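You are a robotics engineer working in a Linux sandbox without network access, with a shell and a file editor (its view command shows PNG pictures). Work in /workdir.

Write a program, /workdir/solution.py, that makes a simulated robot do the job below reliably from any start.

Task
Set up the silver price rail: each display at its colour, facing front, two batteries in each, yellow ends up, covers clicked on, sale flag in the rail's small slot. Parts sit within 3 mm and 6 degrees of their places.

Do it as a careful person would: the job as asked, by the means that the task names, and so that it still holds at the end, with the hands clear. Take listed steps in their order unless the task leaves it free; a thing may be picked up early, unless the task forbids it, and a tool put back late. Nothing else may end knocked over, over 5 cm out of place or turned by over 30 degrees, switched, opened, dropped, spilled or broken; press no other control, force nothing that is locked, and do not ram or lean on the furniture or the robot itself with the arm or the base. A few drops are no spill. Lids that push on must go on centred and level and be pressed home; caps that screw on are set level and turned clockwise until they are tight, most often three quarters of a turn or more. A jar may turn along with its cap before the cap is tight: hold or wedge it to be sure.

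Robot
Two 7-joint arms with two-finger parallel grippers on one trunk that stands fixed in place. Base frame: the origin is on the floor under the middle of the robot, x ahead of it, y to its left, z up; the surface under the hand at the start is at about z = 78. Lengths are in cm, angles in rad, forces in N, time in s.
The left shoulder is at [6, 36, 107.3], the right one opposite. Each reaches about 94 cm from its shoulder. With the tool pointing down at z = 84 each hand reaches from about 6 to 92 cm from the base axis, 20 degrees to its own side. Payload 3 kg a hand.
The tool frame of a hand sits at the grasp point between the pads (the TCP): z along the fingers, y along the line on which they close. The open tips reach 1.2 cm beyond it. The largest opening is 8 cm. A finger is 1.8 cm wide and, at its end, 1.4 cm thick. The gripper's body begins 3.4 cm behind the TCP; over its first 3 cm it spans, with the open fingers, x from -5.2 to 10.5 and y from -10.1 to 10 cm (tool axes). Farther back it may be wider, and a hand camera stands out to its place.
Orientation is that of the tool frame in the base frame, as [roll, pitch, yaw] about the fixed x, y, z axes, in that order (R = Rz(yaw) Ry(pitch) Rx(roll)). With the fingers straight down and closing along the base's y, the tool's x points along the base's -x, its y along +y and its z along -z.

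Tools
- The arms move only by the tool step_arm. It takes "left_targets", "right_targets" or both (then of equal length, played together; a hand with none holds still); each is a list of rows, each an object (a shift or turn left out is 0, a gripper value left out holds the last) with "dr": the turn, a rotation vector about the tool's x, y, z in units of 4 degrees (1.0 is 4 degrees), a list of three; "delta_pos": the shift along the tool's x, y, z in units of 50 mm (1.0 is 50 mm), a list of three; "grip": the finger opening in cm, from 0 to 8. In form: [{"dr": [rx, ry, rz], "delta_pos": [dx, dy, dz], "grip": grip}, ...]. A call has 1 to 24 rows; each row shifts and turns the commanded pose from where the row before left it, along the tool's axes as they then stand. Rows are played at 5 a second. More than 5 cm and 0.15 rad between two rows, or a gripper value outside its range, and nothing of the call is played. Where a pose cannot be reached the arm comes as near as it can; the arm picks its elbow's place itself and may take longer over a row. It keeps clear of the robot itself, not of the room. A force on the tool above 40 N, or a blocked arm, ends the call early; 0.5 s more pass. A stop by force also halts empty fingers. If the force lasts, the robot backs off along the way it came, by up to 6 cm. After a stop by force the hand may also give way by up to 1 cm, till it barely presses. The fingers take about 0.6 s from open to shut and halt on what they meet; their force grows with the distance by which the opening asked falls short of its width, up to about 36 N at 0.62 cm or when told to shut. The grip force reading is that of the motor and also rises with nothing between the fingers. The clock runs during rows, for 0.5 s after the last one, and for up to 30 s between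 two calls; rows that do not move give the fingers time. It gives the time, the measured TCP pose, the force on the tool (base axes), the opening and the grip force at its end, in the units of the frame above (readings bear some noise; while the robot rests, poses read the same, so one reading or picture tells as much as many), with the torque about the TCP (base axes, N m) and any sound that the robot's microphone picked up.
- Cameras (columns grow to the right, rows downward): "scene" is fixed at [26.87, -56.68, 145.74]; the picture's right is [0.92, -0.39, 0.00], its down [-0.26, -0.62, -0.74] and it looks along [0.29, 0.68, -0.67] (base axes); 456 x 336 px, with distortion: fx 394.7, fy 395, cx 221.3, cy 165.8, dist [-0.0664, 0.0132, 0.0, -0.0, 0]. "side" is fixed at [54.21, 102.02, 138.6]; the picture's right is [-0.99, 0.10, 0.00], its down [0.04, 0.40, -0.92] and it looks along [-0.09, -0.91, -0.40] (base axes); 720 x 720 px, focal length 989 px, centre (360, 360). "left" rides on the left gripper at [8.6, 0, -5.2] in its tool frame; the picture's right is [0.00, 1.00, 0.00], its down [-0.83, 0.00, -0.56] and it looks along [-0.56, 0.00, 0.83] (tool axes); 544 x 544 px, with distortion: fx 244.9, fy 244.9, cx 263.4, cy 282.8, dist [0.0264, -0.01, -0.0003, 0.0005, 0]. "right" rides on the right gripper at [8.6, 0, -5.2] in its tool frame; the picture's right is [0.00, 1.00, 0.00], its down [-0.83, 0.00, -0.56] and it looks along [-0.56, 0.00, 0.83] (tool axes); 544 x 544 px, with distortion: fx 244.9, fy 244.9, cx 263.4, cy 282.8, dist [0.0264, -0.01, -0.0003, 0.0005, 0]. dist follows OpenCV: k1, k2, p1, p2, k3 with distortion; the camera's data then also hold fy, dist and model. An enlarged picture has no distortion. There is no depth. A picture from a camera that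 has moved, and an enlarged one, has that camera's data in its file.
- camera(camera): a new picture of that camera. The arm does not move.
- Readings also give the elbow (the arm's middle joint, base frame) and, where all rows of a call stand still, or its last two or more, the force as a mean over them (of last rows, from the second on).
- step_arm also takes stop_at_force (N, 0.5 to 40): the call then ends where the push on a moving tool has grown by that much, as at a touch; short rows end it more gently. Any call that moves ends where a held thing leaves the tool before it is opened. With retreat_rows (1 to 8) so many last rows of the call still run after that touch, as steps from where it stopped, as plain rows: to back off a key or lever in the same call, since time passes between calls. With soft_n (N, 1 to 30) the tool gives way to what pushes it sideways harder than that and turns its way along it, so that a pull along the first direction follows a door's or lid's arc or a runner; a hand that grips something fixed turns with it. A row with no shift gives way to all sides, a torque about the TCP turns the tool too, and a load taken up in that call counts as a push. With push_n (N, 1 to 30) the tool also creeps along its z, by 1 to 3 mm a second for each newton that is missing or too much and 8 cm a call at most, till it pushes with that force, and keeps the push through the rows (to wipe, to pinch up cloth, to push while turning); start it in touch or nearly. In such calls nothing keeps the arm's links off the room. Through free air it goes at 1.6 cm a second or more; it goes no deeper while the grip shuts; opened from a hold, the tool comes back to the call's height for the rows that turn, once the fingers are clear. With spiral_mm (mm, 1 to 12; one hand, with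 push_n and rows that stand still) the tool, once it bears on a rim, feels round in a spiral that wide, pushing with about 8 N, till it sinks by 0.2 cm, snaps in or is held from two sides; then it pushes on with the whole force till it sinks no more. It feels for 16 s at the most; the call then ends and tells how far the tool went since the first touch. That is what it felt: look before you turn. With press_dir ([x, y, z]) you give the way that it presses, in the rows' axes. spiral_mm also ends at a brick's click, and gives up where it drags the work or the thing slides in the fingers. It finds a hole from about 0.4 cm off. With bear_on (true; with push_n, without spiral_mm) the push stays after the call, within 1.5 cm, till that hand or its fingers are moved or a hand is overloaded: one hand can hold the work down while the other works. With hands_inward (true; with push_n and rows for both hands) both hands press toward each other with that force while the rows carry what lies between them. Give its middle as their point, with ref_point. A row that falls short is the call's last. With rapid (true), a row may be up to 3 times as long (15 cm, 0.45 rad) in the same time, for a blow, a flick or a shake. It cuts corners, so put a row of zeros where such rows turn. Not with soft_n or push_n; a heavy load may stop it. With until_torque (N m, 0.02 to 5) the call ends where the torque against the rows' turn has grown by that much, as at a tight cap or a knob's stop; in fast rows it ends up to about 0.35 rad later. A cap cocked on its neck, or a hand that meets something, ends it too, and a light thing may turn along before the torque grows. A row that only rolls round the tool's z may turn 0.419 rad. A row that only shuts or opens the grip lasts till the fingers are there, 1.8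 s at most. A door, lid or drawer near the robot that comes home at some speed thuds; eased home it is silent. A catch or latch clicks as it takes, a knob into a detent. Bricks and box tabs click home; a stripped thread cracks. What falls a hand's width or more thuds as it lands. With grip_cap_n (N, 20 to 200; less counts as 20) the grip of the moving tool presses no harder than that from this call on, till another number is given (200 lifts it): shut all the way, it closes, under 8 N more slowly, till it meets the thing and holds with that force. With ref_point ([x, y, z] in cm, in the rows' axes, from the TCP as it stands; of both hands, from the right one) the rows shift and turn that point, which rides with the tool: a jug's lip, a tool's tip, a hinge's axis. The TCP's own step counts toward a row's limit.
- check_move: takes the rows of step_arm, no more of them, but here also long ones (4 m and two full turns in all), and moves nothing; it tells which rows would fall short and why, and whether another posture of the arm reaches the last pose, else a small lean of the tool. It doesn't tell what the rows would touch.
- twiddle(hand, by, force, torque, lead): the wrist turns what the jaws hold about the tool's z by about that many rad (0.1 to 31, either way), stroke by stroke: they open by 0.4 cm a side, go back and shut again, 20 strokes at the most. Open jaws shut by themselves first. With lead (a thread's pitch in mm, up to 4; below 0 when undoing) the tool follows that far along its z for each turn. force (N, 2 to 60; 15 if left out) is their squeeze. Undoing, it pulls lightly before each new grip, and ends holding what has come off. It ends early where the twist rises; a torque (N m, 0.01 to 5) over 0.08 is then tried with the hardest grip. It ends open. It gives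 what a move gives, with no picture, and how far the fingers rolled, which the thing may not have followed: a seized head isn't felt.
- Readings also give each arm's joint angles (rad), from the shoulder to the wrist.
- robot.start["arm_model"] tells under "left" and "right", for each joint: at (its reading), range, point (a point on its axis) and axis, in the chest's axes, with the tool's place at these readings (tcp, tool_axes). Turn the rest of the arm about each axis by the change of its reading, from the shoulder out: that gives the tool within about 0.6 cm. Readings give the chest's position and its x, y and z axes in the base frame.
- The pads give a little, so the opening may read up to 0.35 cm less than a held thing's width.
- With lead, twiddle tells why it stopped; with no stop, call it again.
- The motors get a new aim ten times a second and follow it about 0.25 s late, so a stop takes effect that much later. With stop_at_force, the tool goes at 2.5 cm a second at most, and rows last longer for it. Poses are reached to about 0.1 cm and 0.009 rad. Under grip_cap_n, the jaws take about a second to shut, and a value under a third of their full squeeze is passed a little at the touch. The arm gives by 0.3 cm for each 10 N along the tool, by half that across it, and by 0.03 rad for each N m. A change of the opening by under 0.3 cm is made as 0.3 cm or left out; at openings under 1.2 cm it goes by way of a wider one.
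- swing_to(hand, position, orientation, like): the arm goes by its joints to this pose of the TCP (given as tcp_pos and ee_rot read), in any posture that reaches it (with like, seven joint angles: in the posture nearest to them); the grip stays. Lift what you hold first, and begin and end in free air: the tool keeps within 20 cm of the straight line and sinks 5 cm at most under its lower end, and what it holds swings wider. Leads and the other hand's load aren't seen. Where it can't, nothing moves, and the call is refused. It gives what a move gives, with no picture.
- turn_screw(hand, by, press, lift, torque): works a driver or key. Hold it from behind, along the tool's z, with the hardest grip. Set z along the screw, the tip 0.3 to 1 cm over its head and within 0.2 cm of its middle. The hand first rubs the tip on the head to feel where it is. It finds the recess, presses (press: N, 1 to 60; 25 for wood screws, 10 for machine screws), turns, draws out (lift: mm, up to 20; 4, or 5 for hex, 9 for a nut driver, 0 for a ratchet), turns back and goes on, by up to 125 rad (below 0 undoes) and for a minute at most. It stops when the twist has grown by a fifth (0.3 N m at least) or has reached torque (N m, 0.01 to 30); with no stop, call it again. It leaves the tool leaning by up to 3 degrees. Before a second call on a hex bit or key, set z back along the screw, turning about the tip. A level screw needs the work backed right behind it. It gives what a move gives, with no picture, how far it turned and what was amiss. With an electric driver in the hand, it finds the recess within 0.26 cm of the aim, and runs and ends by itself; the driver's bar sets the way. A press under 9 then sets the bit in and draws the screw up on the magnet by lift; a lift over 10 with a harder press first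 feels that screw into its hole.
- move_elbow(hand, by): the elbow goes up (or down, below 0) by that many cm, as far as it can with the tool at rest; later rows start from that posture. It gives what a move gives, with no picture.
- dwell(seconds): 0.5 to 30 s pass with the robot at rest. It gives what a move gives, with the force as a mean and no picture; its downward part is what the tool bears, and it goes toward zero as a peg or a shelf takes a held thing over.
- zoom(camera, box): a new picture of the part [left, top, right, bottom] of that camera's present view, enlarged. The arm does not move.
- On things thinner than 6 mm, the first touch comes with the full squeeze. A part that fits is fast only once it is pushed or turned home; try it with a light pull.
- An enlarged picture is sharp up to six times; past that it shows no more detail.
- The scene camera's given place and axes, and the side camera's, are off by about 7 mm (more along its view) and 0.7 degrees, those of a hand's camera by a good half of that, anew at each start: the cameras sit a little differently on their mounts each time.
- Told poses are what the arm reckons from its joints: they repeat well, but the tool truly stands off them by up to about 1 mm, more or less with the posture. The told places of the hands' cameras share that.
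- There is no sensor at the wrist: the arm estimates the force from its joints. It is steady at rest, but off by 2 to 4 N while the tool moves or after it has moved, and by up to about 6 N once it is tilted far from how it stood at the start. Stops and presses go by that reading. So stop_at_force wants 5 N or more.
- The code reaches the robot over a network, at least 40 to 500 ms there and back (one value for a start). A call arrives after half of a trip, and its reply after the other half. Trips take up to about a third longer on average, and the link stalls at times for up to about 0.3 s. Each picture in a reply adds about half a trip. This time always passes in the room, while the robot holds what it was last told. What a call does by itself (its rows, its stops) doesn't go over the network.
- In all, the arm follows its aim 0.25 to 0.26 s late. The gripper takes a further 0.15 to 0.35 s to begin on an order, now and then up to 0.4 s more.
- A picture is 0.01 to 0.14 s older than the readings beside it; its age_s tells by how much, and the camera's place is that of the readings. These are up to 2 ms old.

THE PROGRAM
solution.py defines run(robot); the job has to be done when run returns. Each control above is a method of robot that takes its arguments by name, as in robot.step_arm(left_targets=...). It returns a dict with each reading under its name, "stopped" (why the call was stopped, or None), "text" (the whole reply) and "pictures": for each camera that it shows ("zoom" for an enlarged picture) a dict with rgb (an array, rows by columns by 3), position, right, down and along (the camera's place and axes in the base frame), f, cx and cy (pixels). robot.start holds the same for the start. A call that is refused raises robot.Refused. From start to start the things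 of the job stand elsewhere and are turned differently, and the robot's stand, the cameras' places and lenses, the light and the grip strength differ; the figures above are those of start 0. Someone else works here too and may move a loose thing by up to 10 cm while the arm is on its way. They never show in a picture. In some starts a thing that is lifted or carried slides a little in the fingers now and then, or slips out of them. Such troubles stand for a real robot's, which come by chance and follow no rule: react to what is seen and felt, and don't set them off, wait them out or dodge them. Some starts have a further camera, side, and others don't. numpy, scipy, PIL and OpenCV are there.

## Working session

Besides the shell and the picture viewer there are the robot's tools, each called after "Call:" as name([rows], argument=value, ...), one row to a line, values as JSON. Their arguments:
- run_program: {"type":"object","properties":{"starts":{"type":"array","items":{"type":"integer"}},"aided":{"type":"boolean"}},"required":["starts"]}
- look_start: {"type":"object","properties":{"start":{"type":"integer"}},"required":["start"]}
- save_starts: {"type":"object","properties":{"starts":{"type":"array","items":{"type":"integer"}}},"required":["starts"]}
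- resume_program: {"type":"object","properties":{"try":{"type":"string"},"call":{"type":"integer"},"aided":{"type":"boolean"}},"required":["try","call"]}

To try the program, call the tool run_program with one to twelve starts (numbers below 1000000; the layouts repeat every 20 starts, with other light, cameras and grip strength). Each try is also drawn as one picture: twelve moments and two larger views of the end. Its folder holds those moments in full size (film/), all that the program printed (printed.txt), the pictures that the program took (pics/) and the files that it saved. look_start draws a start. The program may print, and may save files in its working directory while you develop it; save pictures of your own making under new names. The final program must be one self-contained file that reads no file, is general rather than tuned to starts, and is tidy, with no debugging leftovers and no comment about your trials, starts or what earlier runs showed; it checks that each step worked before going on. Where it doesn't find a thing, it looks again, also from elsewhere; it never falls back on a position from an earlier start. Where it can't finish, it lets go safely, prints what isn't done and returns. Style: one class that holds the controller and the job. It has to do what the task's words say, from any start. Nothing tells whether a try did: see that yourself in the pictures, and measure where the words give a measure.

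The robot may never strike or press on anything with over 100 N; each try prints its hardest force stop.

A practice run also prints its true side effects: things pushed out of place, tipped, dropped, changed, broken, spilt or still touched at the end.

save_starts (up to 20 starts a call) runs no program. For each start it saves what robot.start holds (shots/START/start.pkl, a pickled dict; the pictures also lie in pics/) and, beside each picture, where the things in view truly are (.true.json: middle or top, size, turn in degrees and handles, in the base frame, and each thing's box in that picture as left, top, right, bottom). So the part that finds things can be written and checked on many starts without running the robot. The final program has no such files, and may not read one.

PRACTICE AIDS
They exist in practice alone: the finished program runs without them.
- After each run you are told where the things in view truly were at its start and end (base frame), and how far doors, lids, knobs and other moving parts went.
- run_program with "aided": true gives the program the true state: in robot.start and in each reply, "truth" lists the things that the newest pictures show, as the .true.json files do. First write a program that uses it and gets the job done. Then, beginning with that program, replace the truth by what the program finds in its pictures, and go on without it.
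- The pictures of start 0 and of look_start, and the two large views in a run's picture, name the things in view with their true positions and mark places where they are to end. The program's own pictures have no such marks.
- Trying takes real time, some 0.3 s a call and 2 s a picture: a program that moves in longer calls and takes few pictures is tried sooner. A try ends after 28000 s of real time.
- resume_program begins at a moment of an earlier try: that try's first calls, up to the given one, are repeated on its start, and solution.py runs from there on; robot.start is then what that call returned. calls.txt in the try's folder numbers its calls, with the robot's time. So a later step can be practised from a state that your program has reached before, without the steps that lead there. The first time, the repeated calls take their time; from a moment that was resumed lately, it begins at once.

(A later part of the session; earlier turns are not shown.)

```bash
cd /workdir; cat dev/src/b_ctl.py dev/src/c_vis.py
```

```text
class RailSetter:
    """Drives the arms and the cameras, and does the job with them."""

    def __init__(self, robot):
        self.robot = robot
        self.random = np.random.default_rng(0)
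        self.things = []
        self.hand = None
        self.held = None
        self.reply = robot.start
        self.tools = {hand: self.reading(hand) for hand in SIDES}
        self.mounts = {hand: [] for hand in SIDES}
        self.camera_errors = {hand: np.eye(4) for hand in SIDES}
        self.whites = {}
        self.lenses = {}
        self.rail = None
        self.board = None

    # ---- arms

    @property
    def tool(self):
        return self.tools[self.hand]

    @property
    def opening(self):
        return self.reply[self.hand + "_width"]

    def reading(self, hand):
        turn = Rotation.from_euler("xyz", self.reply[hand + "_ee_rot"]).as_rotvec()
        return frame(self.reply[hand + "_tcp_pos"], turn)

    def set_tool(self, hand, pose):
        self.tools[hand] = pose
        if self.held and hand == self.hand:
            self.held.pose = pose @ self.held.in_tool

    def play(self, rows, **options):
        """Plays rows with the working hand; tells whether they ran to their end."""
        for first in range(0, len(rows), 24):
            self.reply = self.robot.step_arm(**{self.hand + "_targets": rows[first:first + 24]}, **options)
            self.set_tool(self.hand, self.reading(self.hand))
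            if self.reply["stopped"]:
                return False
        return True

    def move(self, goal, stride=4.0, grip=None, **options):
        """Takes the tool straight to a pose."""
        start, angles = self.tool, tool_angles(self.tool)
        shift, turn = place(goal) - place(start), tool_angles(goal) - angles
        count = int(max(norm(shift) / stride, norm(turn) / 0.13)) + 1
        path = [tool_pose(place(start) + shift * part, angles + turn * part) for part in np.linspace(0, 1, count + 1)]
        rows = []
        for before, after in zip(path, path[1:]):
            step = offset(before, after, before[:3, :3])
            rows.append({"delta_pos": (step[:3] / 5).tolist(), "dr": (np.degrees(step[3:]) / 4).tolist()})
        if grip is not None:
            rows[0]["grip"] = float(grip)
        return self.play(rows, **options)

    def feel(self, goal, force=7.0):
        """Moves slowly and stops at a touch."""
        return self.move(goal, stride=0.5, stop_at_force=force)

    def grip(self, opening):
        self.play([{"grip": float(opening)}])

    def clear_height(self):
        """The height of the tool at which it and its load pass over everything."""
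        tops = [self.top(thing) for thing in self.things if thing is not self.held]
        hang = FINGERTIP
        if self.held:
            hang = max(hang, place(self.tool)[2] - corners(self.held.pose, self.held.shape.size)[:, 2].min())
        return max(tops + [TABLE_HEIGHT + 11]) + hang + 1.2

    def rise(self):
        climb = self.clear_height() - place(self.tool)[2]
        return climb < 0.3 or self.move(raised(self.tool, climb))

    def travel(self, goal, grip=None):
        """Goes up, then across to a pose, or to above it where it lies low."""
        goal = raised(goal, max(0.0, self.clear_height() - place(goal)[2]))
        if not (self.rise() and self.move(goal, grip=grip)):
            return False
        return norm(place(goal) - place(self.tool)) < 0.8 or self.move(goal)

    def park(self, hand):
        self.hand = hand
        goal = tool_pose((36, 46 * SIDES[hand], 110), (0, 0, 0))
        if norm(place(goal) - place(self.tool)) > 3:
            self.move(raised(self.tool, max(0.0, 102 - place(self.tool)[2])))
            self.move(goal)

    def use(self, hand):
        """Makes a hand the working one, with the other out of its way."""
        if hand != self.hand:
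            self.park("left" if hand == "right" else "right")
            self.hand = hand

    # ---- things

    def set_pose(self, thing, pose):
        """Moves a thing along with what sits in it."""
        for other in self.things:
            if other.host is thing and other.fitted:
                self.set_pose(other, pose @ inv(thing.pose) @ other.pose)
        thing.pose = pose
        if thing is self.held:
            thing.in_tool = inv(self.tool) @ pose

    @staticmethod
    def top(thing):
        return corners(thing.pose, thing.shape.size)[:, 2].max()

    @staticmethod
    def solids(thing, pose=None):
        return [((thing.pose if pose is None else pose) @ middle, size) for middle, size in thing.shape.solids]

    def obstacles(self, but):
        return [box for thing in self.things if thing is not but for box in self.solids(thing)]

    # ---- pictures

    def make_view(self, hand, picture):
        """A picture without distortion and colour cast, with its camera and its edges."""
        told = frame(picture["position"], Rotation.from_matrix(
            np.array([picture["right"], picture["down"], picture["along"]]).T).as_rotvec())
        lens = np.array([[picture["f"], 0, picture["cx"] - 0.5],
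                         [0, picture.get("fy", picture["f"]), picture["cy"] - 0.5], [0, 0, 1]])
        image = np.asarray(picture["rgb"], np.float32)
        if picture.get("dist") is not None:
            maps = cv2.initUndistortRectifyMap(lens, np.array(picture["dist"], float), None, lens,
                                               image.shape[1::-1], cv2.CV_32FC1)
            image = cv2.remap(image, *maps, cv2.INTER_CUBIC, borderMode=cv2.BORDER_REPLICATE)
        if hand not in self.whites:
            self.whites[hand], self.lenses[hand] = self.white_of(image), lens
        image = cv2.GaussianBlur(np.maximum(image, 0) / self.whites[hand], (0, 0), 0.8)

        self.mounts[hand].append(offset(np.eye(4), inv(self.reading(hand)) @ told))
        self.set_tool(hand, told @ inv(self.mount(hand)))
        screens = hand_boxes(self.tools[hand], self.reply[hand + "_width"], body_reach=3.2)
        load = self.held if hand == self.hand else None
        gap, normal = self.edge_maps(image)
        return SimpleNamespace(hand=hand, told=told, lens=lens, image=image, gap=gap, normal=normal,
                               hsv=cv2.split(cv2.cvtColor(image, cv2.COLOR_RGB2HSV)), screens=screens,
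                               load=load, load_boxes=self.solids(load) if load else [])

    @staticmethod
    def white_of(image):
        """The colour of the light grey things in a wide picture."""
        pixels = image[::4, ::4].reshape(-1, 3) + 1
        pixels = pixels[pixels.min(1) > 0.6 * pixels.max(1)]
        light = pixels[pixels.sum(1) > np.percentile(pixels.sum(1), 60)]
        return np.median(light, axis=0)

    @staticmethod
    def edge_maps(image):
        """For each pixel, the distance to the nearest edge and that edge's normal."""
        contrast = cv2.GaussianBlur(np.log(image + 0.25), (0, 0), 0.6)
        slopes = np.stack([cv2.Sobel(contrast, cv2.CV_32F, 1, 0), cv2.Sobel(contrast, cv2.CV_32F, 0, 1)], -1) / 8
        strongest = (slopes ** 2).sum(-1).argmax(-1)
        slope = np.take_along_axis(slopes, strongest[..., None, None], 2)[:, :, 0]
        low = max(0.009, 2.5 * float(np.median(norm(slope, axis=-1))))
        scaled = (slope * 10000).astype(np.int16)
        edges = cv2.Canny(scaled[..., 0].copy(), scaled[..., 1].copy(), low * 10000, low * 18000, L2gradient=True)
        edges[0, 0] = 255
        gap, nearest = cv2.distanceTransformWithLabels(255 - edges, cv2.DIST_L2, 5, labelType=cv2.DIST_LABEL_PIXEL)
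        return gap, unit(slope[edges > 0])[nearest - 1]

    def mount(self, hand):
        """The told camera in the tool's frame, as the mean of all readings."""
        return nudged(np.eye(4), np.mean(self.mounts[hand], axis=0))

    def camera(self, view):
        return view.told @ self.camera_errors[view.hand]

    def look(self, *boxes):
        """A picture from the working hand, enlarged on the boxes (pose, size) where there are any."""
        if boxes:
            points = np.vstack([corners(pose, size + 1.6) for pose, size in boxes])
            camera = self.tool @ self.mount(self.hand) @ self.camera_errors[self.hand]
            pixels = np.clip(self.project(camera, self.lenses[self.hand], points)[0], 0, 543)
            low, high = pixels.min(0), pixels.max(0)
            span = int(max(120, *(high - low)))
            if span < 450:
                left, top = np.clip((low + high - span) / 2, 0, 544 - span).astype(int).tolist()
                reply = self.robot.zoom(camera=self.hand, box=[left, top, left + span, top + span])
                return self.make_view(self.hand, reply["pictures"]["zoom"])
        return self.make_view(self.hand, self.robot.camera(camera=self.hand)["pictures"][self.hand])

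    def look_from(self, target, yaw, pitch, distance):
        """A wide picture of a point from a given side."""
        tool = tool_pose((0, 0, 0), (yaw, pitch, 0))
        sight = apply(self.mount(self.hand), unit(np.array([0, -0.2, 1])) * distance)
        self.travel(frame(target - apply(tool, sight)) @ tool)
        return self.look()

    @staticmethod
    def project(camera, lens, points):
        seen = apply(inv(camera), points) @ lens.T
        return seen[:, :2] / np.maximum(seen[:, 2:], 0.5), seen[:, 2]

    # ---- laying shapes over pictures

    def screens(self, view, thing):
        """The boxes that may hide a thing in a view."""
        others = [other for other in self.things if other is not thing and other is not view.load]
        boxes = view.screens + [box for other in others for box in self.solids(other)]
        return boxes + (view.load_boxes if view.load is not thing else [])

    def scorer(self, thing, views):
        """A function that rates poses of a thing by how well they explain the views, from 0 to 1."""
        layers = []
        for view in views:
            camera, (rows, columns) = self.camera(view), view.gap.shape
            grid = np.stack(np.meshgrid(np.arange(2, columns + 2, 4), np.arange(2, rows + 2, 4), 1), -1)
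            rays = grid.reshape(-1, 3) @ inv(view.lens).T @ camera[:3, :3].T
            free = first_hit(place(camera), rays, self.screens(view, thing)).reshape(grid.shape[:2]) + 0.5
            free[[0, -1]] = free[:, [0, -1]] = 0
            hue, saturation, value = view.hsv
            vivid = ramp(saturation, 0.3, 0.5)
            own = vivid * np.exp(-(((hue - (thing.hue or 0) + 180) % 360 - 180) / 18) ** 2)
            looks = np.stack([own, vivid, 1 - vivid, (1 - vivid) * ramp(value, 0.25, 0.6), ramp(value, 0.8, 0.45)])
            layers.append((view, inv(camera), free, looks))

        def score(poses, blur, count=None):
            """Edges count up to about blur cm from where they should be; count limits the samples."""
            chunks = np.array_split(poses, len(poses) // 4000 + 1)
            return np.concatenate([np.mean([self.rate(thing.shape, chunk, blur, count, *layer) for layer in layers], 0)
                                   for chunk in chunks])
        return score

    @staticmethod
    def rate(shape, poses, blur, count, view, to_camera, free, looks):
        local = (to_camera @ poses)[:, :3].astype(np.float32)
        eyes = -np.einsum("mij,mi->mj", local[:, :, :3], local[:, :, 3])
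        matrix = view.lens.astype(np.float32) @ local
        total = 0
        for group in (shape.edges[:count], shape.spots[:count]):
            first, second = (eyes @ faces.T > (group["point"] * faces).sum(1) for faces in group["faces"].swapaxes(0, 1))
            facing = np.where(group["look"] == CONTOUR, first ^ second, first | second)
            x, y, depth = (matrix[:, :, :3] @ group["point"].T + matrix[:, :, 3:]).swapaxes(0, 1)
            x, y = x / np.maximum(depth, 0.5), y / np.maximum(depth, 0.5)
            column = np.clip(x + 0.5, 0, view.gap.shape[1] - 1).astype(int)
            row = np.clip(y + 0.5, 0, view.gap.shape[0] - 1).astype(int)
            seen = facing & (depth > 1) & (depth < free[row // 4, column // 4])
            if group["look"][0] > CONTOUR:
                fits = looks[group["look"] - OWN, row, column]
            else:
                dx, dy, dz = (matrix[:, :, :3] @ group["along"].T).swapaxes(0, 1)
                dx, dy = dx - x * dz, dy - y * dz
                normal = view.normal[row, column]
                across = (dx * normal[..., 0] + dy * normal[..., 1]) ** 2 / (dx ** 2 + dy ** 2 + 1e-6)
                width = (blur * float(view.lens[0, 0]) / np.maximum(depth, 1)) ** 2 + 2
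                fits = np.exp(-view.gap[row, column] ** 2 / (2 * width) - 6 * across)
            weight = seen + 0.15 * (facing & ~seen)
            total += ((fits * seen + 0.3 * (weight - seen)).sum(1) + 0.3) / (weight.sum(1) + 1) / 2
        return total

    def climb(self, score, pose, spread, axes=AXES):
        """The best rated pose within about spread of the given one."""
        spread, steps = np.array(spread), np.zeros((1, 6))
        for scale, count in ((1, 1500), (0.5, 500), (0.3, 400), (0.18, 300), (0.1, 300), (0.05, 200)):
            parents = steps[self.random.integers(len(steps), size=count)]
            steps = np.vstack([steps, parents + self.random.normal(size=(count, 6)) * spread * scale])
            rating = score(nudged(pose, steps, axes), blur=max(0.04, 0.4 * scale * spread[:3].max()), count=200)
            rating -= 0.002 * ((steps / spread) ** 2).sum(1)
            steps = steps[np.argsort(-rating)[:max(3, int(30 * scale))]]
        return nudged(pose, steps[0], axes)

    def match(self, thing, pose, view, window):
        """Pairs the edge points of a thing that are in sight with the edges found near them."""
        camera, edges = self.camera(view), thing.shape.edges
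        eye = apply(inv(pose), place(camera))
        first, second = np.einsum("nfi,ni->fn", edges["faces"], eye - edges["point"]) > 0
        crest = unit(edges["faces"].sum(1))
        rim = unit(np.cross(edges["along"], edges["point"] - eye))
        rim *= np.sign((rim * crest).sum(1))[:, None]
        points = edges["point"] + (edges["rounding"] * (first ^ second))[:, None] * (rim - crest)

        world = apply(pose, points)
        pixels, depth = self.project(camera, view.lens, world)
        boxes = [(middle, size - 0.05) for middle, size in self.screens(view, thing)]
        boxes += [(middle, size - 0.16) for middle, size in self.solids(thing, pose)]
        seen = np.where(edges["look"] == CONTOUR, first ^ second, first | second) & (depth > 2)
        seen &= ((pixels > 10) & (pixels < np.array(view.gap.shape[::-1]) - 10)).all(1)
        seen &= first_hit(place(camera), world - place(camera), boxes) > 1
        if not seen.any():
            return None
        points, pixels, scale = points[seen], pixels[seen], view.lens[0, 0] / depth[seen]
        along = unit(self.project(camera, view.lens, apply(pose, points + 0.01 * edges["along"][seen]))[0] - pixels)
        normal = along[:, ::-1] * (-1, 1)

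        steps = np.arange(-16, 16.1, 0.5)
        line = pixels[:, None] + steps[:, None] * normal[:, None]
        profile = np.mean([cv2.remap(view.image, (line + shift * along[:, None]).astype(np.float32), None,
                                     cv2.INTER_LINEAR, borderMode=cv2.BORDER_REPLICATE) for shift in range(-2, 3)], 0)
        slope = norm(profile[:, 2:] - profile[:, :-2], axis=-1)
        before, slope, after, steps = slope[:, :-2], slope[:, 1:-1], slope[:, 2:], steps[2:-2]
        contrast = slope / (norm(profile[:, 2:-2], axis=-1) + 0.4)
        near = np.exp(-0.5 * (steps / np.maximum(window * scale, 1.2)[:, None]) ** 2)
        merit = np.sqrt(np.minimum(contrast, 0.1)) * near * (slope >= before) * (slope > after) * (contrast > 0.008)
        best = np.arange(len(points)), merit.argmax(1)
        fine = 0.25 * (before - after)[best] / np.minimum((before + after - 2 * slope)[best], -1e-9)
        found = (merit[best] > 0) & (near[best] > 0.1)
        weight = ramp(contrast[best], 0, 0.03) / np.hypot(0.5, 0.025 * scale)
        return SimpleNamespace(camera=camera, lens=view.lens, points=points[found],
                               normal=(normal * weight[:, None])[found],
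                               pixels=(pixels + (steps[best[1]] + fine)[:, None] * normal)[found])

    def refine(self, thing, pose, views, spread, axes=AXES):
        """Fits a pose to the edges near it; the thing's last pose counts as known to within spread."""
        def misfit(step):
            tried = nudged(pose, step, axes)
            parts = [2 * offset(thing.pose, tried, axes) / spread]
            for pair in pairs:
                pixels, _ = self.project(pair.camera, pair.lens, apply(tried, pair.points))
                miss = ((pixels - pair.pixels) * pair.normal).sum(1)
                parts.append(np.sign(miss) * np.sqrt(np.log1p(miss ** 2)))
            return np.concatenate(parts)

        for window in (0.1, 0.06, 0.04):
            pairs = list(filter(None, (self.match(thing, pose, view, window) for view in views)))
            pose = nudged(pose, least_squares(misfit, np.zeros(6), x_scale="jac", max_nfev=20).x, axes)
        return pose

    def measure(self, thing, views, spread, axes=AXES):
        """The pose of a thing that is within about spread of its last one, or None if it isn't there."""
        score, spread = self.scorer(thing, views), np.array(spread)
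        pose = self.refine(thing, self.climb(score, thing.pose, spread, axes), views, spread, axes)
        self.rating = score(pose[None], blur=0.06)[0]
        return pose if self.rating > 0.5 else None

    def locate(self, thing, views, spread, axes=AXES):
        """Updates the pose of a thing from views, if they show it near its last one."""
        if thing is self.rail:
            self.set_pose(thing, levelled(thing.pose))
            spread = np.minimum(spread, (1, 1, 0.04, 0.002, 0.002, 0.02))
        pose = self.measure(thing, views, spread, axes)
        if pose is not None:
            self.set_pose(thing, pose)
        return pose is not None

    def calibrate(self, landmarks, views):
        """Finds how the hand cameras sit on their mounts, from things that all views must agree on."""
        sightings = [(index, view, self.measure(thing, [view], np.repeat((0.7, 0.015), 3)))
                     for index, thing in enumerate(landmarks) for view in views]
        sightings = [(index, view, inv(self.camera(view)) @ pose) for index, view, pose in sightings if pose is not None]

        def state(steps):
            errors = dict(zip(SIDES, nudged(np.eye(4), steps[:2])))
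            return errors, [nudged(thing.pose, step) for thing, step in zip(landmarks, steps[2:])]

        def misfit(steps):
            steps = steps.reshape(-1, 6)
            errors, poses = state(steps)
            parts = [offset(poses[index], view.told @ errors[view.hand] @ seen) / np.repeat((0.06, 0.004), 3)
                     for index, view, seen in sightings]
            parts += [offset(levelled(pose), pose)[3:5] / 0.002 for pose in poses]
            return np.concatenate(parts + list(steps[:2] / np.repeat((0.5, 0.008), 3)))

        result = least_squares(misfit, np.zeros(6 * len(landmarks) + 12), loss="soft_l1", x_scale="jac")
        self.camera_errors, poses = state(result.x.reshape(-1, 6))
        for thing, pose in zip(landmarks, poses):
            self.set_pose(thing, levelled(pose))
        return all(len({id(view) for _, view, _ in sightings if view.hand == hand}) >= 3 for hand in SIDES)

    def candidates(self, thing, views, middle, extent, count):
        """The likeliest poses of a thing that stands anywhere in a region, best first."""
        score, size, seeds = self.scorer(thing, views), thing.shape.size, 150000
        poses = frame(middle + self.random.uniform(-1, 1, (seeds, 3)) * extent + Z * size[2] / 2,
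                      self.random.uniform(-np.pi, np.pi, (seeds, 1)) * Z)
        poses = poses[np.argsort(-self.scorer(thing, views[:2])(poses, blur=0.7, count=20))[:6000]]
        poses = poses[np.argsort(-score(poses, blur=0.5, count=100))[:600]]
        best = []
        while len(poses) and len(best) < count:
            best.append(self.climb(score, poses[0], (0.7, 0.7, 0.5, 0.002, 0.002, min(0.3, 1 / size[1]))))
            poses = poses[norm(place(poses) - place(poses[0]), axis=1) > 2.5]
        return sorted(best, key=lambda pose: -score(pose[None], blur=0.1)[0])

    def confirm(self, thing, pose, views):
        """Takes a candidate pose for a thing if the views bear it out and no twin of it is there."""
        twins = [other for other in self.things if other.shape is thing.shape and other is not thing]
        if any(norm(place(pose) - place(other.pose)) < 1.5 for other in twins):
            return False
        last = thing.pose
        self.set_pose(thing, pose)
        if self.locate(thing, views, (0.15, 0.15, 0.15, 0.02, 0.02, min(0.06, 0.2 / thing.shape.size[1]))):
            return True
        self.set_pose(thing, last)
        return False

    def discover(self, shape, hue, views, middle, extent, wanted=1):
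        """Adds up to so many new things of one kind from a region, and returns them."""
        found = []
        for pose in self.candidates(new_thing(shape, hue), views, middle, extent, 2 * wanted + 4):
            thing = new_thing(shape, hue)
            if len(found) < wanted and self.confirm(thing, pose, views):
                found.append(thing)
                self.things.append(thing)
        return found
```

```bash
cd /workdir; cat dev/src/d_job.py
```

```text
    # ---- finding things

    def nearest_hand(self, point):
        return min(SIDES, key=lambda hand: norm(point[:2] - SHOULDERS[hand]) - 10 * (hand == self.hand))

    def rail_views(self):
        """Wide pictures of the table, one after the other, from ever new places."""
        yield from [self.make_view(hand, self.robot.start["pictures"][hand]) for hand in SIDES]
        for x, y in product((60, 45, 72), (5, 25, -18)):
            self.use(self.nearest_hand(np.array([x, y])))
            yield self.look_from(np.array([x, y, TABLE_HEIGHT]), 0, 0, 40)

    def survey(self):
        """Finds the rail and the board, calibrates the cameras on them and returns the pictures."""
        for view in self.rail_views():
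            self.things = []
            if not self.discover(RAIL, None, [view], np.array([60, 3, TABLE_HEIGHT + 1.4]), (26, 38, 1.2)):
                continue
            middle, views = apply(self.things.pop().pose, (-6, -4, 0)), []
            for hand, side in SIDES.items():
                self.use(hand)
                views += [self.look_from(middle + (x, y * side, 0), yaw * side, pitch, distance)
                          for (x, y), yaw, pitch, distance in SURVEY]
            for shape, hue, depth in ((RAIL, None, 1.5), (BOARD, BLUE, 2.9)):
                any(self.discover(shape, hue, [one], middle - Z * depth, (18, 18, 0.8)) for one in views[::len(SURVEY)])
            if len(self.things) == 2 and self.calibrate(self.things, views):
                self.rail, self.board = self.things
                return views
        raise RuntimeError("the rail and its parts board were not found")

    def mark_hues(self, views):
        """The hues of the colour marks in front of the rail's pockets."""
        hues = []
        for y in POCKETS:
            points, sightings = apply(self.rail.pose, (-1.85, y, 1.5) + spaced(7, 0.5) * Y), []
            for view in views:
                camera = self.camera(view)
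                pixels = self.project(camera, view.lens, points)[0].round().astype(int)
                inside = ((pixels >= 0) & (pixels < view.gap.shape[::-1])).all(1)
                sightings += [view.hsv[0][row, column] for column, row in pixels[inside] if view.hsv[1][row, column] > 0.4]
            angles = np.exp(1j * np.radians(sightings))
            hues.append(sightings[np.argmin(abs(angles[:, None] - angles).sum(1))])
        return hues

    def collect(self, shape, hue, wanted, views):
        """Finds the parts of one kind, with more pictures for those that the views don't show."""
        found = self.discover(shape, hue, views, apply(self.board.pose, (0, 0, -0.7)), (15, 28, 1.0), wanted)
        while len(found) < wanted:
            found.append(new_thing(shape, hue))
            if not self.search(found[-1], self.board_spots()):
                raise RuntimeError(f"a {shape.name} was not found")
            self.things.append(found[-1])
        return found

    def board_spots(self):
        """Places on the board, each with the sides that it is to be looked at from."""
        return [(apply(self.board.pose, (-3, y, 0)), sides) for sides in SIGHTS for y in (-16, 0, 16)]

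    def search(self, thing, spots):
        for middle, sides in spots:
            if not self.held:
                self.use(self.nearest_hand(middle))
            views = [self.look_from(middle, yaw * SIDES[self.hand], pitch, 30) for yaw, pitch in sides]
            if any(self.confirm(thing, pose, views) for pose in self.candidates(thing, views, middle, (14, 14, 1.8), 8)):
                return True
        return False

    def find_again(self, thing):
        """Searches for a thing that has been moved or has fallen, first round its last place."""
        middle = np.r_[place(thing.pose)[:2], place(self.board.pose)[2]]
        return self.search(thing, [(middle, sides) for sides in SIGHTS] + self.board_spots()[:3])

    # ---- planning

    def clearance(self, tool, opening, part):
        """How far the hand would be from the table and from every thing but the part."""
        boxes = hand_boxes(tool, opening, body_reach=10.5)
        table = apply(self.board.pose, (0, 0, -1.6))[2]
        gaps = [corners(*box)[:, 2].min() - table for box in boxes]
        return min(gaps + [gap_between(*pair) for pair in product(boxes, self.obstacles(but=part))])

    def headroom(self, tool, part):
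        """How far above a pose the hand has to stay to let go of the part freely."""
        return next((lift for lift in np.arange(0, 2.5, 0.1)
                     if self.clearance(raised(tool, lift), part.shape.width + 1, part) > 0.15), np.inf)

    @staticmethod
    def strain(hand, tool):
        """How awkward a pose is for an arm."""
        distance = norm(place(tool)[:2] - SHOULDERS[hand])
        yaw = tool_angles(tool)[0] * SIDES[hand]
        if distance > REACH:
            return np.inf
        return ((yaw + np.pi / 4) / (np.pi / 2)) ** 4 + 0.3 * abs(yaw) + 0.3 * max(0, distance - 72)

    @staticmethod
    def goal(part):
        """Where a part is to end, upright, with its host as last measured."""
        return raised(levelled(part.host.pose @ part.seat), part.shape.size[2] / 2 - part.shape.entry)

    @staticmethod
    def grasp_pose(part, hold):
        """The tool at its place on the part, but pointing straight down even if the part leans."""
        return tool_pose(place(part.pose @ hold), (tool_angles(part.pose @ hold)[0], 0, 0))

    def plan(self, part):
        """The easiest grasp that is free of collisions both at the part and at its seat, or None."""
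        shape, plans = part.shape, []
        for hand, depth, shift, spin, turn in product(SIDES, shape.depths, shape.shifts, shape.spins, shape.turns):
            hold = tool_pose((0, shift, shape.size[2] / 2 - depth), (spin, 0, 0))
            grasp, release = self.grasp_pose(part, hold), self.goal(part) @ frame(turn=Z * turn) @ hold
            cost = (self.strain(hand, grasp) + self.strain(hand, release) + (hand != self.hand)
                    + 3 * (shape.depths[0] - depth) + abs(shift))
            plans.append(SimpleNamespace(hand=hand, hold=hold, turn=turn, grasp=grasp, release=release, cost=cost))
        for plan in sorted((plan for plan in plans if plan.cost < 30), key=lambda plan: plan.cost):
            for plan.opening in shape.width + np.array([2.0, 1.0]):
                if (self.clearance(plan.grasp, plan.opening, part) > 0.15
                        and self.headroom(plan.release, part) <= max(0.2, shape.entry - 1.8)):
                    return plan
        return None

    # ---- handling

    @staticmethod
    def box(thing):
        return thing.pose, thing.shape.size

    def holding(self):
        """Tells whether the part is still between the fingers."""
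        if self.held and self.opening < 0.55 * self.held.shape.width:
            self.held = None
        return self.held is not None

    def pick(self, part, plan):
        """Takes the part and draws it out of its place."""
        self.use(plan.hand)
        self.travel(plan.grasp, grip=plan.opening)
        if not self.locate(part, [self.look(self.box(part))], STANDING):
            return False
        grasp = self.grasp_pose(part, plan.hold)
        self.move(raised(grasp, self.top(part) + FINGERTIP + 0.6 - place(grasp)[2]))
        if not self.locate(part, [self.look(self.box(part))], STANDING):
            return False
        grasp = self.grasp_pose(part, plan.hold)
        if not self.feel(grasp) and place(self.tool)[2] > place(grasp)[2] + 0.3:
            return False
        self.grip(0)
        if abs(self.opening - part.shape.width) > 0.35:
            self.grip(plan.opening)
            return False
        self.held, part.origin, part.in_tool = part, part.pose, inv(self.tool) @ part.pose
        part.seat = part.seat @ frame(turn=Z * plan.turn)
        self.feel(raised(self.tool, 2.5), force=15)
        return self.holding()

    def look_at_seat(self, part):
        """An enlarged picture of a part and of the stretch of its host that shows where its seat is."""
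        size = (5.0, 14.0, 0.0) if part.host is self.rail else (2.2, 8.4, 3.0)
        middle = place(part.seat) if part.host is self.rail else Z * 2
        return self.look(self.box(part), (part.host.pose @ frame(middle), np.array(size)))

    def measure_load(self, view):
        return self.locate(self.held, [view], HELD, self.tool[:3, :3])

    def carry(self, part):
        """Brings the held part beside and above its seat and measures both; returns that picture."""
        for _ in range(3):
            tool = self.goal(part) @ inv(part.in_tool)
            aside = 3.0 * np.sign(tool[:2, 1] @ (SHOULDERS[self.hand] - place(tool)[:2]))
            self.travel(tool @ frame(Y * aside))
            if not self.holding():
                return None
            view = self.look_at_seat(part)
            self.measure_load(view)
            if self.locate(part.host, [view], STANDING):
                return view
            if not self.find_again(self.rail):
                return None
        return None

    def line_up(self, part, shift, first_view, heights):
        """Lowers the held part to just above its seat, correcting by what each picture shows."""
        sole = corners(frame(-Z * part.shape.size[2] / 2), part.shape.size * (X + Y))
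        aside = frame(self.tool[:3, :2] @ shift)
        for height in heights:
            self.feel(raised(aside @ self.goal(part), part.shape.entry + height) @ inv(part.in_tool))
            if not self.holding():
                return False
            view = self.look_at_seat(part)
            measured = self.measure_load(view)
            self.locate(part.host, [first_view, view], MEASURED)
            miss = apply(part.pose, sole) - apply(aside @ self.goal(part), sole)
            if measured and height < 0.5 and abs(miss[:, :2]).max() < 0.06:
                break
        return True

    def standoff(self, part):
        """How high a part stands over its seat; infinite if it is not in line with the seat."""
        ends = np.outer((-0.5, 0.5), Z * part.shape.size[2])
        foot, top = apply(part.pose, ends) - apply(self.goal(part), ends)
        in_line = norm(foot[:2]) < 0.55 and norm((top - foot)[:2]) < 0.12 * part.shape.size[2] and abs(top[2] - foot[2]) < 0.5
        return foot[2] if in_line and foot[2] > -0.6 else np.inf

    def insert(self, part):
        """Sets the held part into its seat, as deep as the fingers allow."""
        first_view = self.carry(part)
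        if first_view is None:
            return False
        above = raised(self.goal(part), part.shape.entry + 2.0) @ inv(part.in_tool)
        self.travel(above)
        self.move(above)
        for attempt, shift in enumerate(RETRIES):
            if not self.line_up(part, shift, first_view, (0.4, 0.4, 0.4) if attempt else (1.3, 0.4, 0.4, 0.4)):
                return False
            short = self.headroom(self.goal(part) @ inv(part.in_tool), part)
            short = short if 0.2 < short < np.inf else -0.15
            self.feel(raised(self.tool, place(self.goal(part))[2] + short - place(part.pose)[2]))
            if not self.holding():
                return False
            self.measure_load(self.look(self.box(part)))
            if self.standoff(part) < max(short, 0) + 0.38:
                return True
            self.move(raised(self.tool, max(0.5, place(self.goal(part))[2] + part.shape.entry + 0.4 - place(part.pose)[2])))
        return False

    def press(self, part):
        """Presses on a part, harder step by step, till it clicks or the force is reached; then eases off."""
        limit = 36 if part.shape is COVER else 10
        for depth in (0.5, *[0.25] * 11):
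            pushed = self.move(raised(self.tool, -depth), stride=0.2)
            part.clicked = any(sound in str(self.reply.get("heard")) for sound in ("snap", "click"))
            force = self.reply[self.hand + "_ft_force"][2]
            if part.clicked or force > limit or not pushed:
                break
        self.move(raised(self.tool, max(0.0, force / 20)))

    def push_home(self, part):
        """Presses a part that is in its seat, but not home, with the shut fingers."""
        touch = tool_pose(np.r_[place(part.pose)[:2], self.top(part) + FINGERTIP], (tool_angles(self.tool)[0], 0, 0))
        self.travel(touch, grip=0)
        self.feel(raised(touch, -0.2))
        self.press(part)
        self.rise()

    def let_go(self):
        part, self.held = self.held, None
        self.grip(part.shape.width + 1.0)
        self.rise()

    def put_down(self):
        """Sets the held part down where it came from."""
        tool = self.held.origin @ inv(self.held.in_tool)
        self.travel(tool)
        self.feel(tool)
        if self.holding():
            self.let_go()

    def transfer(self, part):
        """Takes a part to its seat, or else back to where it was."""
        plan = self.plan(part)
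        if plan and self.pick(part, plan) and self.insert(part):
            if part.shape is COVER:
                self.press(part)
            self.let_go()
        elif self.holding():
            self.put_down()
        self.rise()

    def seen_in_seat(self, part):
        """Looks for a part in its seat if it was last over it."""
        if self.standoff(part) == np.inf:
            return False
        self.set_pose(part, self.goal(part))
        return self.locate(part, [self.look_at_seat(part)], (0.2, 0.2, 0.4, 0.03, 0.03, 0.03))

    def fit(self, part):
        """Brings a part home, whatever happens to it on the way; tells whether it is."""
        pushes = 0
        for _ in range(8):
            if self.standoff(part) < part.shape.entry - 0.4 and pushes < 2:
                self.push_home(part)
                pushes += 1
            else:
                self.transfer(part)
                pushes = 0
            seen = self.seen_in_seat(part) or part.clicked or self.find_again(part)
            latched = part.shape is not COVER or part.clicked or pushes == 2
            part.fitted = seen and latched and self.standoff(part) < 0.3
            if part.fitted or not seen:
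                break
        return part.fitted

    # ---- the job

    def take_stock(self):
        """Finds all parts and gives each its seat; returns them in the stages of the job."""
        views = self.survey()
        hues = self.mark_hues(views)
        views = [views[index] for index in (0, 5, 1, 6)]
        displays = [self.collect(DISPLAY, hue, 1, views)[0] for hue in hues]
        flags = self.collect(FLAG, RED, 1, views)
        batteries = self.collect(BATTERY, YELLOW, 6, views)
        covers = self.collect(COVER, None, 3, views)
        for battery in batteries:
            battery.pose = frame(place(battery.pose), Z * heading(self.rail.pose))
        for parts in (batteries, covers):
            parts.sort(key=lambda part: apply(inv(self.rail.pose), place(part.pose)) @ (-0.1, 1, 0))
        seats = [(self.rail, (0, y, 1.5)) for y in POCKETS]
        seats += [(display, (0, y, 3.4)) for display in displays for y in BORES]
        seats += [(display, (0, 0, 4.4)) for display in displays] + [(self.rail, (0, SLOT, 1.5))]
        for part, (host, mouth) in zip(displays + batteries + covers + flags, seats):
            part.host, part.seat = host, frame(mouth)
        return displays, batteries, covers, flags

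    def assemble(self, stages):
        """Fits the parts stage by stage, first those that allow the deepest grasp."""
        for parts in stages:
            while waiting := [part for part in parts if not part.fitted]:
                plans = [self.plan(part) for part in waiting]
                part = waiting[np.argmin([plan.hold[2, 3] if plan else np.inf for plan in plans])]
                if not self.fit(part):
                    raise RuntimeError(f"a {part.shape.name} could not be brought home")

    def work(self):
        try:
            self.assemble(self.take_stock())
            print("The price rail is set up.")
        except Exception as error:
            waiting = [thing.shape.name for thing in self.things if thing.host and not thing.fitted]
            print(f"Stopped: {error}. Not fitted: {', '.join(waiting) or 'all parts'}.")
            if self.holding():
                self.put_down()
        for hand in SIDES:
            self.park(hand)


def run(robot):
    RailSetter(robot).work()
```

```bash
cd /workdir; cat dev/wrap.py dev/mk.sh dev/rep.py; cat dev/t8.py dev/mont.py
```

```text
import pickle, time, traceback, os
NAMES={'display':'price display','battery':'battery','cover':'battery cover','sale flag':'sale flag','rail':'price rail','parts board':'parts board'}
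SH={x.name:x for x in (BOARD,RAIL,DISPLAY,BATTERY,COVER,FLAG)}
class Spy:
    def __init__(s,r): s.r=r; s.start=r.start; s.Refused=r.Refused; s.truth=r.start.get('truth',[]); s.n=0; s.t=0; s.ev=[]
    def __getattr__(s,name):
        def f(**k):
            o=getattr(s.r,name)(**k); s.n+=1; s.truth=o.get('truth',s.truth); s.t=o.get('t',s.t)
            if name=='step_arm':
                h='left' if 'left_targets' in k else 'right'; st=o['stopped'] or ''
                note([l for l in o['text'].split('\n') if 'reach' in l or 'short' in l] or '','  step',s.n,h[0],len(k[h+'_targets']),o[h+'_tcp_pos'],'F',o[h+'_ft_force'],'w',o[h+'_width'],st[:90],o.get('heard',''))
                if 'left the' in st: s.ev.append(f'SLIP@{s.n} z{o[h+"_tcp_pos"][2]}')
                elif st and 'changed by' not in st: s.ev.append(f'STOP@{s.n} {st[-50:]}')
                if o.get('heard') and o['heard']!='snap': s.ev.append(f'heard {o["heard"]}@{s.n}')
            elif name not in ('zoom','camera'): note('  call',s.n,name,o.get('text','')[:300].replace('\n',' | '))
            return o
        return f
LOG=open('log.txt','w')
def note(*a): print(*a,file=LOG,flush=True)
np.set_printoptions(precision=2,suppress=True,linewidth=250)
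class Dev(RailSetter):
    def __init__(s,r):
        super().__init__(r); s.V=[]; s.M=[]; s.ev=r.ev; s.tries=0
    def snap(s,t): return (id(t),t.shape.name,t.hue,t.pose.copy())
    def make_view(s,hand,picture):
        v=super().make_view(hand,picture); v.n=len(s.V); v.call=s.robot.n
        s.V.append(dict(call=s.robot.n,hand=hand,pic={k:x for k,x in picture.items() if k!='rgb'},screens=v.screens,load=id(v.load) if v.load else None,load_boxes=v.load_boxes,tool=s.tools[hand],truth=s.robot.truth,width=s.reply[hand+'_width']))
        return v
    def err(s,th,pose):
        T=[t for t in s.robot.truth if t['name']==NAMES[th.shape.name]]
        if not T or pose is None: return None
        t=min(T,key=lambda t:norm(place(pose)-t['centre']))
        return np.r_[place(pose)-t['centre'],(np.degrees(heading(pose))-t['yaw'])%180-90 if th.shape is not BATTERY else 0,np.degrees(np.arccos(min(1,pose[2,2]))),t['tilt']]
    def measure(s,thing,views,spread,axes=AXES):
        rec=dict(thing=s.snap(thing),things=[s.snap(t) for t in s.things],views=[v.n for v in views],spread=spread,axes=axes,errors=dict(s.camera_errors),held=thing is s.held,call=s.robot.n,truth=s.robot.truth)
        p=super().measure(thing,views,spread,axes); rec.update(pose=p,rating=s.rating); s.M.append(rec)
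        note('   M%d'%(len(s.M)-1),thing.shape.name,'HELD' if thing is s.held else '',[v.call for v in views],'r %.2f'%s.rating,'FAIL' if p is None else f'moved {offset(thing.pose,p,axes)*np.repeat((1,57.3),3)} err {s.err(thing,p)}', place(inv(s.tool)@p) if thing is s.held and p is not None else '')
        if p is None and s.rail and s.tries is not None: s.ev.append(f'nofit {thing.shape.name[:3]} M{len(s.M)-1} {s.rating:.2f}')
        if p is not None and thing is s.held and norm(place(p)-place(thing.pose))>0.42: s.ev.append(f'slid {norm(place(p)-place(thing.pose)):.1f}')
        return p
    def calibrate(s,l,v):
        r=super().calibrate(l,v); note('CAL',r,[offset(np.eye(4),s.camera_errors[h])*np.repeat((1,100),3) for h in SIDES],[s.err(t,t.pose) for t in l]); return r
    def line_up(s,*a):
        s.tries+=1; return super().line_up(*a)
    def push_home(s,p):
        s.ev.append(f'push@{s.robot.n}'); return super().push_home(p)
    def find_again(s,t):
        n=s.robot.n; k=s.tries; s.tries=None; r=super().find_again(t); s.tries=k; s.ev.append(f'refind {t.shape.name}@{n} {r} {place(t.pose)} up{t.pose[2,2]:.2f}'); return r
    def take_stock(s):
        try: return super().take_stock()
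        except BaseException: note(traceback.format_exc()); raise
    def dump(s):
        th=[dict(vars(t),shape=t.shape.name,host=next((i for i,o in enumerate(s.things) if o is t.host),None)) for t in s.things]
        pickle.dump((th,{k:getattr(s,k) for k in ('hand','mounts','camera_errors','whites','lenses')}),open(f'state_{s.robot.n}.pkl','wb'))
    def load(s,path):
        th,rest=pickle.load(open(path,'rb')); vars(s).update(rest)
        s.things=[SimpleNamespace(**{**vars(new_thing(None,None)),**t,'shape':SH[t['shape']]}) for t in th]
        for t in s.things: t.host=None if t.host is None else s.things[t.host]
        s.rail,s.board=s.things[:2]
        return [[t for t in s.things if t.shape is x] for x in (DISPLAY,BATTERY,COVER,FLAG)]
    def fit(s,part):
        s.dump(); note('FIT',part.shape.name,place(part.pose),'call',s.robot.n); s.tries=0
        if s.ev: print('before:',len(s.ev),'events',end='; ')
        s.ev.clear()
        try: r=super().fit(part)
        except BaseException: note(traceback.format_exc()); print(*s.ev); raise
        note('FIT END',r,s.tries,s.ev)
        print(part.shape.name[0]+s.hand[0].upper()+str(s.tries)+('' if r else ' FAILED'),*s.ev,end='; '); s.ev.clear(); return r
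RESUME=None
def run(robot):
    s=Dev(Spy(robot)); t=time.time()
    try:
        if RESUME: s.take_stock=lambda: s.load(RESUME)
        s.work()
    finally:
        print(*s.ev,'real %.0f cpu %.0f pics %d'%(time.time()-t,time.process_time(),len(s.V)))
        pickle.dump((s.V,s.M,s.whites),open('log.pkl','wb'))
#!/bin/bash
# mk.sh [dev [state.pkl [extra.py]]] : builds solution.py from dev/src (with the dev wrapper if asked; state = resume from that dump)
cd /workdir/dev; cat src/*.py > ../solution.py
if [ "$1" = dev ]; then cat wrap.py >> ../solution.py; [ -n "$2" ] && echo "RESUME='$2'" >> ../solution.py; [ -n "$3" ] && cat $3 >> ../solution.py; fi
python3 -m py_compile ../solution.py; rm -rf ../__pycache__
"""offline replay of a run's measurements: R=Run('018_start0'); s,thing,views,rec=R.case(162)"""
import glob,os
from off import *
from PIL import Image
SH={x.name:x for x in (BOARD,RAIL,DISPLAY,BATTERY,COVER,FLAG)}
class Run:
    def __init__(s,name):
        d='/workdir/runs/'+name; s.V,s.M,s.whites=pickle.load(open(d+'/log.pkl','rb'))[:3]
        f=sorted(glob.glob(d+'/pics/*.png'),key=lambda p:int(os.path.basename(p).split('_')[0]))
        f=[p for p in f if not os.path.basename(p).startswith('000')]
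        s.files=[d+'/pics/000_left.png',d+'/pics/000_right.png']
        nstart=sum(v['call']==0 for v in s.V); s.files=s.files[:nstart]+f[len(f)-len(s.V)+nstart:]
        assert len(s.files)==len(s.V),(len(s.files),len(s.V))
        s.cache={}
    def ctl(s):
        c=RailSetter.__new__(RailSetter); c.random=np.random.default_rng(0); c.whites=dict(s.whites); c.lenses={}; c.held=None; c.hand=None
        c.mounts={h:[] for h in SIDES}; c.tools={}; c.things=[]; c.rail=None
        return c
    def view(s,n):
        if n not in s.cache:
            v=s.V[n]; c=s.ctl(); h=v['hand']
            c.reply={h+'_width':v['width']}; c.reading=lambda hand:v['tool']
            w=c.make_view(h,dict(v['pic'],rgb=np.array(Image.open(s.files[n]).convert('RGB'))))
            w.n=n; w.tool=v['tool']; w.truth=v['truth']; w.call=v['call']
            if len(s.cache)>14: s.cache.pop(next(iter(s.cache)))
            s.cache[n]=w
        return s.cache[n]
    def case(s,k):
        r=s.M[k]; c=s.ctl(); c.camera_errors=r['errors']; by={}
        def mk(sn):
            if sn[0] not in by:
                t=new_thing(SH[sn[1]],sn[2]); t.pose=sn[3]; by[sn[0]]=t
            return by[sn[0]]
        c.things=[mk(x) for x in r['things']]; th=mk(r['thing']); vs=[]
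        for n in r['views']:
            w=s.view(n); v=s.V[n]; w.load=by.get(v['load']); w.load_boxes=v['load_boxes']; vs.append(w)
        return c,th,vs,r
def true_pose(th,truth):
    T=[t for t in truth if t['name']==NAMES[th.shape.name]]
    return min(T,key=lambda t:norm(place(th.pose)-t['centre'])) if T else None
# overlay with spots coloured by how they score
from rep import *
from mont import mont
def spots(c,th,v,size=600):
    im=draw(c,v,[th]); cam=c.camera(v); S=th.shape.spots; eye=apply(inv(th.pose),place(cam))
    facing=((eye-S['point'])*S['faces'][:,0]).sum(1)>0; w=apply(th.pose,S['point']); px,d=c.project(cam,v.lens,w)
    seen=facing&(first_hit(place(cam),w-place(cam),c.screens(v,th))>0.97)&((px>0)&(px<543)).all(1)
    layer=c.scorer(th,[v]).__closure__
    looks=[x.cell_contents for x in layer if isinstance(x.cell_contents,list)][0][0][-1]
    by={}
    for p,l in zip(px[seen].round().astype(int),S['look'][seen]):
        f=float(looks[l-OWN,p[1],p[0]]); by.setdefault(int(l),[]).append(f)
        cv2.circle(im,tuple(p.tolist()),3,(255,255,0) if f>0.5 else (255,0,255),-1)
    print(th.shape.name,'r %.2f'%c.scorer(th,[v])(th.pose[None],blur=0.06)[0],{k:(len(x),round(np.mean(x),2)) for k,x in by.items()})
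    return cv2.resize(im,(size,size))
if __name__=='__main__':
    R=Run(sys.argv[1]); ims=[]
    for k in sys.argv[2].split(','):
        k,*j=map(int,k.split(':')); c,th,vs,r=R.case(k)
        if r['pose'] is not None and len(sys.argv)<4: th.pose=r['pose']
        elif len(sys.argv)>3 and sys.argv[3]=='fit': th.pose=c.refine(th,c.climb(c.scorer(th,vs),th.pose,np.array(r['spread']),r['axes']),vs,np.array(r['spread']),r['axes'])
        ims.append(spots(c,th,vs[j[0] if j else -1],500))
    mont(ims,'/tmp/a.png',3)
import cv2,glob,numpy as np,sys
def mont(ims,out,n=4,sz=None):
    ims=[cv2.resize(i,(sz,int(sz*i.shape[0]/i.shape[1])),interpolation=cv2.INTER_AREA) if sz else i for i in ims]
    H=max(i.shape[0] for i in ims);W=max(i.shape[1] for i in ims)
    ims=[cv2.copyMakeBorder(i,0,H-i.shape[0],0,W-i.shape[1],0) for i in ims]
    while len(ims)%n: ims.append(ims[0]*0)
    cv2.imwrite(out,np.vstack([np.hstack(ims[i:i+n]) for i in range(0,len(ims),n)]))
if __name__=='__main__':
    n=int(sys.argv[1]); sz=int(sys.argv[2]); ims=[]
    for f in sys.argv[3:]:
        i=cv2.imread(f); cv2.putText(i,f.split('/')[-1][:-4],(5,20),0,0.7,(0,255,255),2); ims.append(i)
    mont(ims,'/tmp/a.png',n,sz)
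```

```bash
cd /workdir; ls start0/pics shots | head -50; ls runs/021_start8 runs/021_start8/film; cat dev/off.py; cat dev/x1.py | head -50
```

```text
shots:
0
1
10
11
12
13
14
15
16
17
18
19
2
3
4
5
6
7
8
9

start0/pics:
000_left.json
000_left.png
000_right.json
000_right.png
000_scene.json
000_scene.png
000_side.json
000_side.png
runs/021_start8:
calls.txt
film
film.png
log.pkl
log.txt
pics
printed.txt
solution.py
state_24.pkl
state_47.pkl
state_68.pkl
state_91.pkl

runs/021_start8/film:
00_0s.png
01_18s.png
02_35s.png
03_80s.png
04_98s.png
05_117s.png
06_138s.png
07_163s.png
08_194s.png
09_229s.png
10_275s.png
11_313s.png
import sys,pickle,time,numpy as np,cv2
from types import SimpleNamespace
src=''.join(open('/workdir/dev/src/'+f).read() for f in ('a_head.py','b_ctl.py','c_vis.py','d_job.py') if __import__('os').path.exists('/workdir/dev/src/'+f))
open('/tmp/sol.py','w').write(src); sys.path.insert(0,'/tmp')
from sol import *
np.set_printoptions(precision=2,suppress=True,linewidth=200)
NAMES={'display':'price display','battery':'battery','cover':'battery cover','sale flag':'sale flag','rail':'price rail','parts board':'parts board'}
def err(th,truth):
    T=[t for t in truth if t['name']==NAMES[th.shape.name]]
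    if not T: return None
    t=min(T,key=lambda t:norm(place(th.pose)-t['centre']))
    return np.r_[place(th.pose)-t['centre'],(np.degrees(heading(th.pose))-t['yaw']-90+90)%180-90,np.degrees(np.arccos(min(1,th.pose[2,2])))]
def draw(s,view,things,k=1,window=0.05):
    im=np.clip(view.image*170,0,255).astype(np.uint8)[...,::-1]; im=cv2.resize(im,None,fx=k,fy=k,interpolation=cv2.INTER_CUBIC)
    for th in things:
        m=s.match(th,th.pose,view,window)
        if not m: continue
        px,_=s.project(s.camera(view),view.lens,apply(th.pose,m.points))
        for a,b in zip(px,m.pixels):
            cv2.circle(im,tuple(((b+.5)*k*16-8).astype(int).tolist()),12,(0,0,255),-1,cv2.LINE_AA,4)
            cv2.circle(im,tuple(((a+.5)*k*16-8).astype(int).tolist()),12,(0,255,0),-1,cv2.LINE_AA,4)
    return im
def run(robot):
    s=RailSetter(robot); out=[]
    s.hand='right'; s.move(tool_pose((36,-46,110),(0,0,0)))
    s.hand='left'
    for yaw,roll in ((0,0),(-1.5708,0)):
        s.move(tool_pose((55,30,112),(yaw,0,roll)))
        p=robot.zoom(camera='side',box=[100,0,620,520])['pictures']['zoom']; out.append((s.tool,p))
    s.move(tool_pose((55,30,112),(0,0,0)))
    # look at the left hand from below with the right camera
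    s.hand='right'; s.move(tool_pose((55,-15,100),(0,0,0))); s.move(tool_pose((55,-10,98),(1.5708,0,0)));  s.move(tool_pose((55,-8,95),(1.5708,-1.1,0)))
    print(s.reply['text'])
    out.append((s.tools['left'],robot.zoom(camera='right',box=[100,50,440,390])['pictures']['zoom']))
    s.hand='left'; s.move(tool_pose((55,30,112),(0,0,-1.2)))
    out.append((s.tools['left'],robot.zoom(camera='right',box=[100,50,440,390])['pictures']['zoom']))
    s.move(tool_pose((55,30,112),(0,0,0)))
    import pickle; pickle.dump(out,open('hand.pkl','wb'))
    r=robot.check_move(left_targets=[{'delta_pos':[0,0,1]},{'dr':[0,20,0]},{'delta_pos':[0,0,10]}]); print(r.keys()); print({k:v for k,v in r.items() if k!='pictures'})
    r=robot.check_move(left_targets=[{'delta_pos':[0,0,1]}]); print({k:v for k,v in r.items() if k!='pictures'})
    print(robot.start['arm_model']['left'])
```

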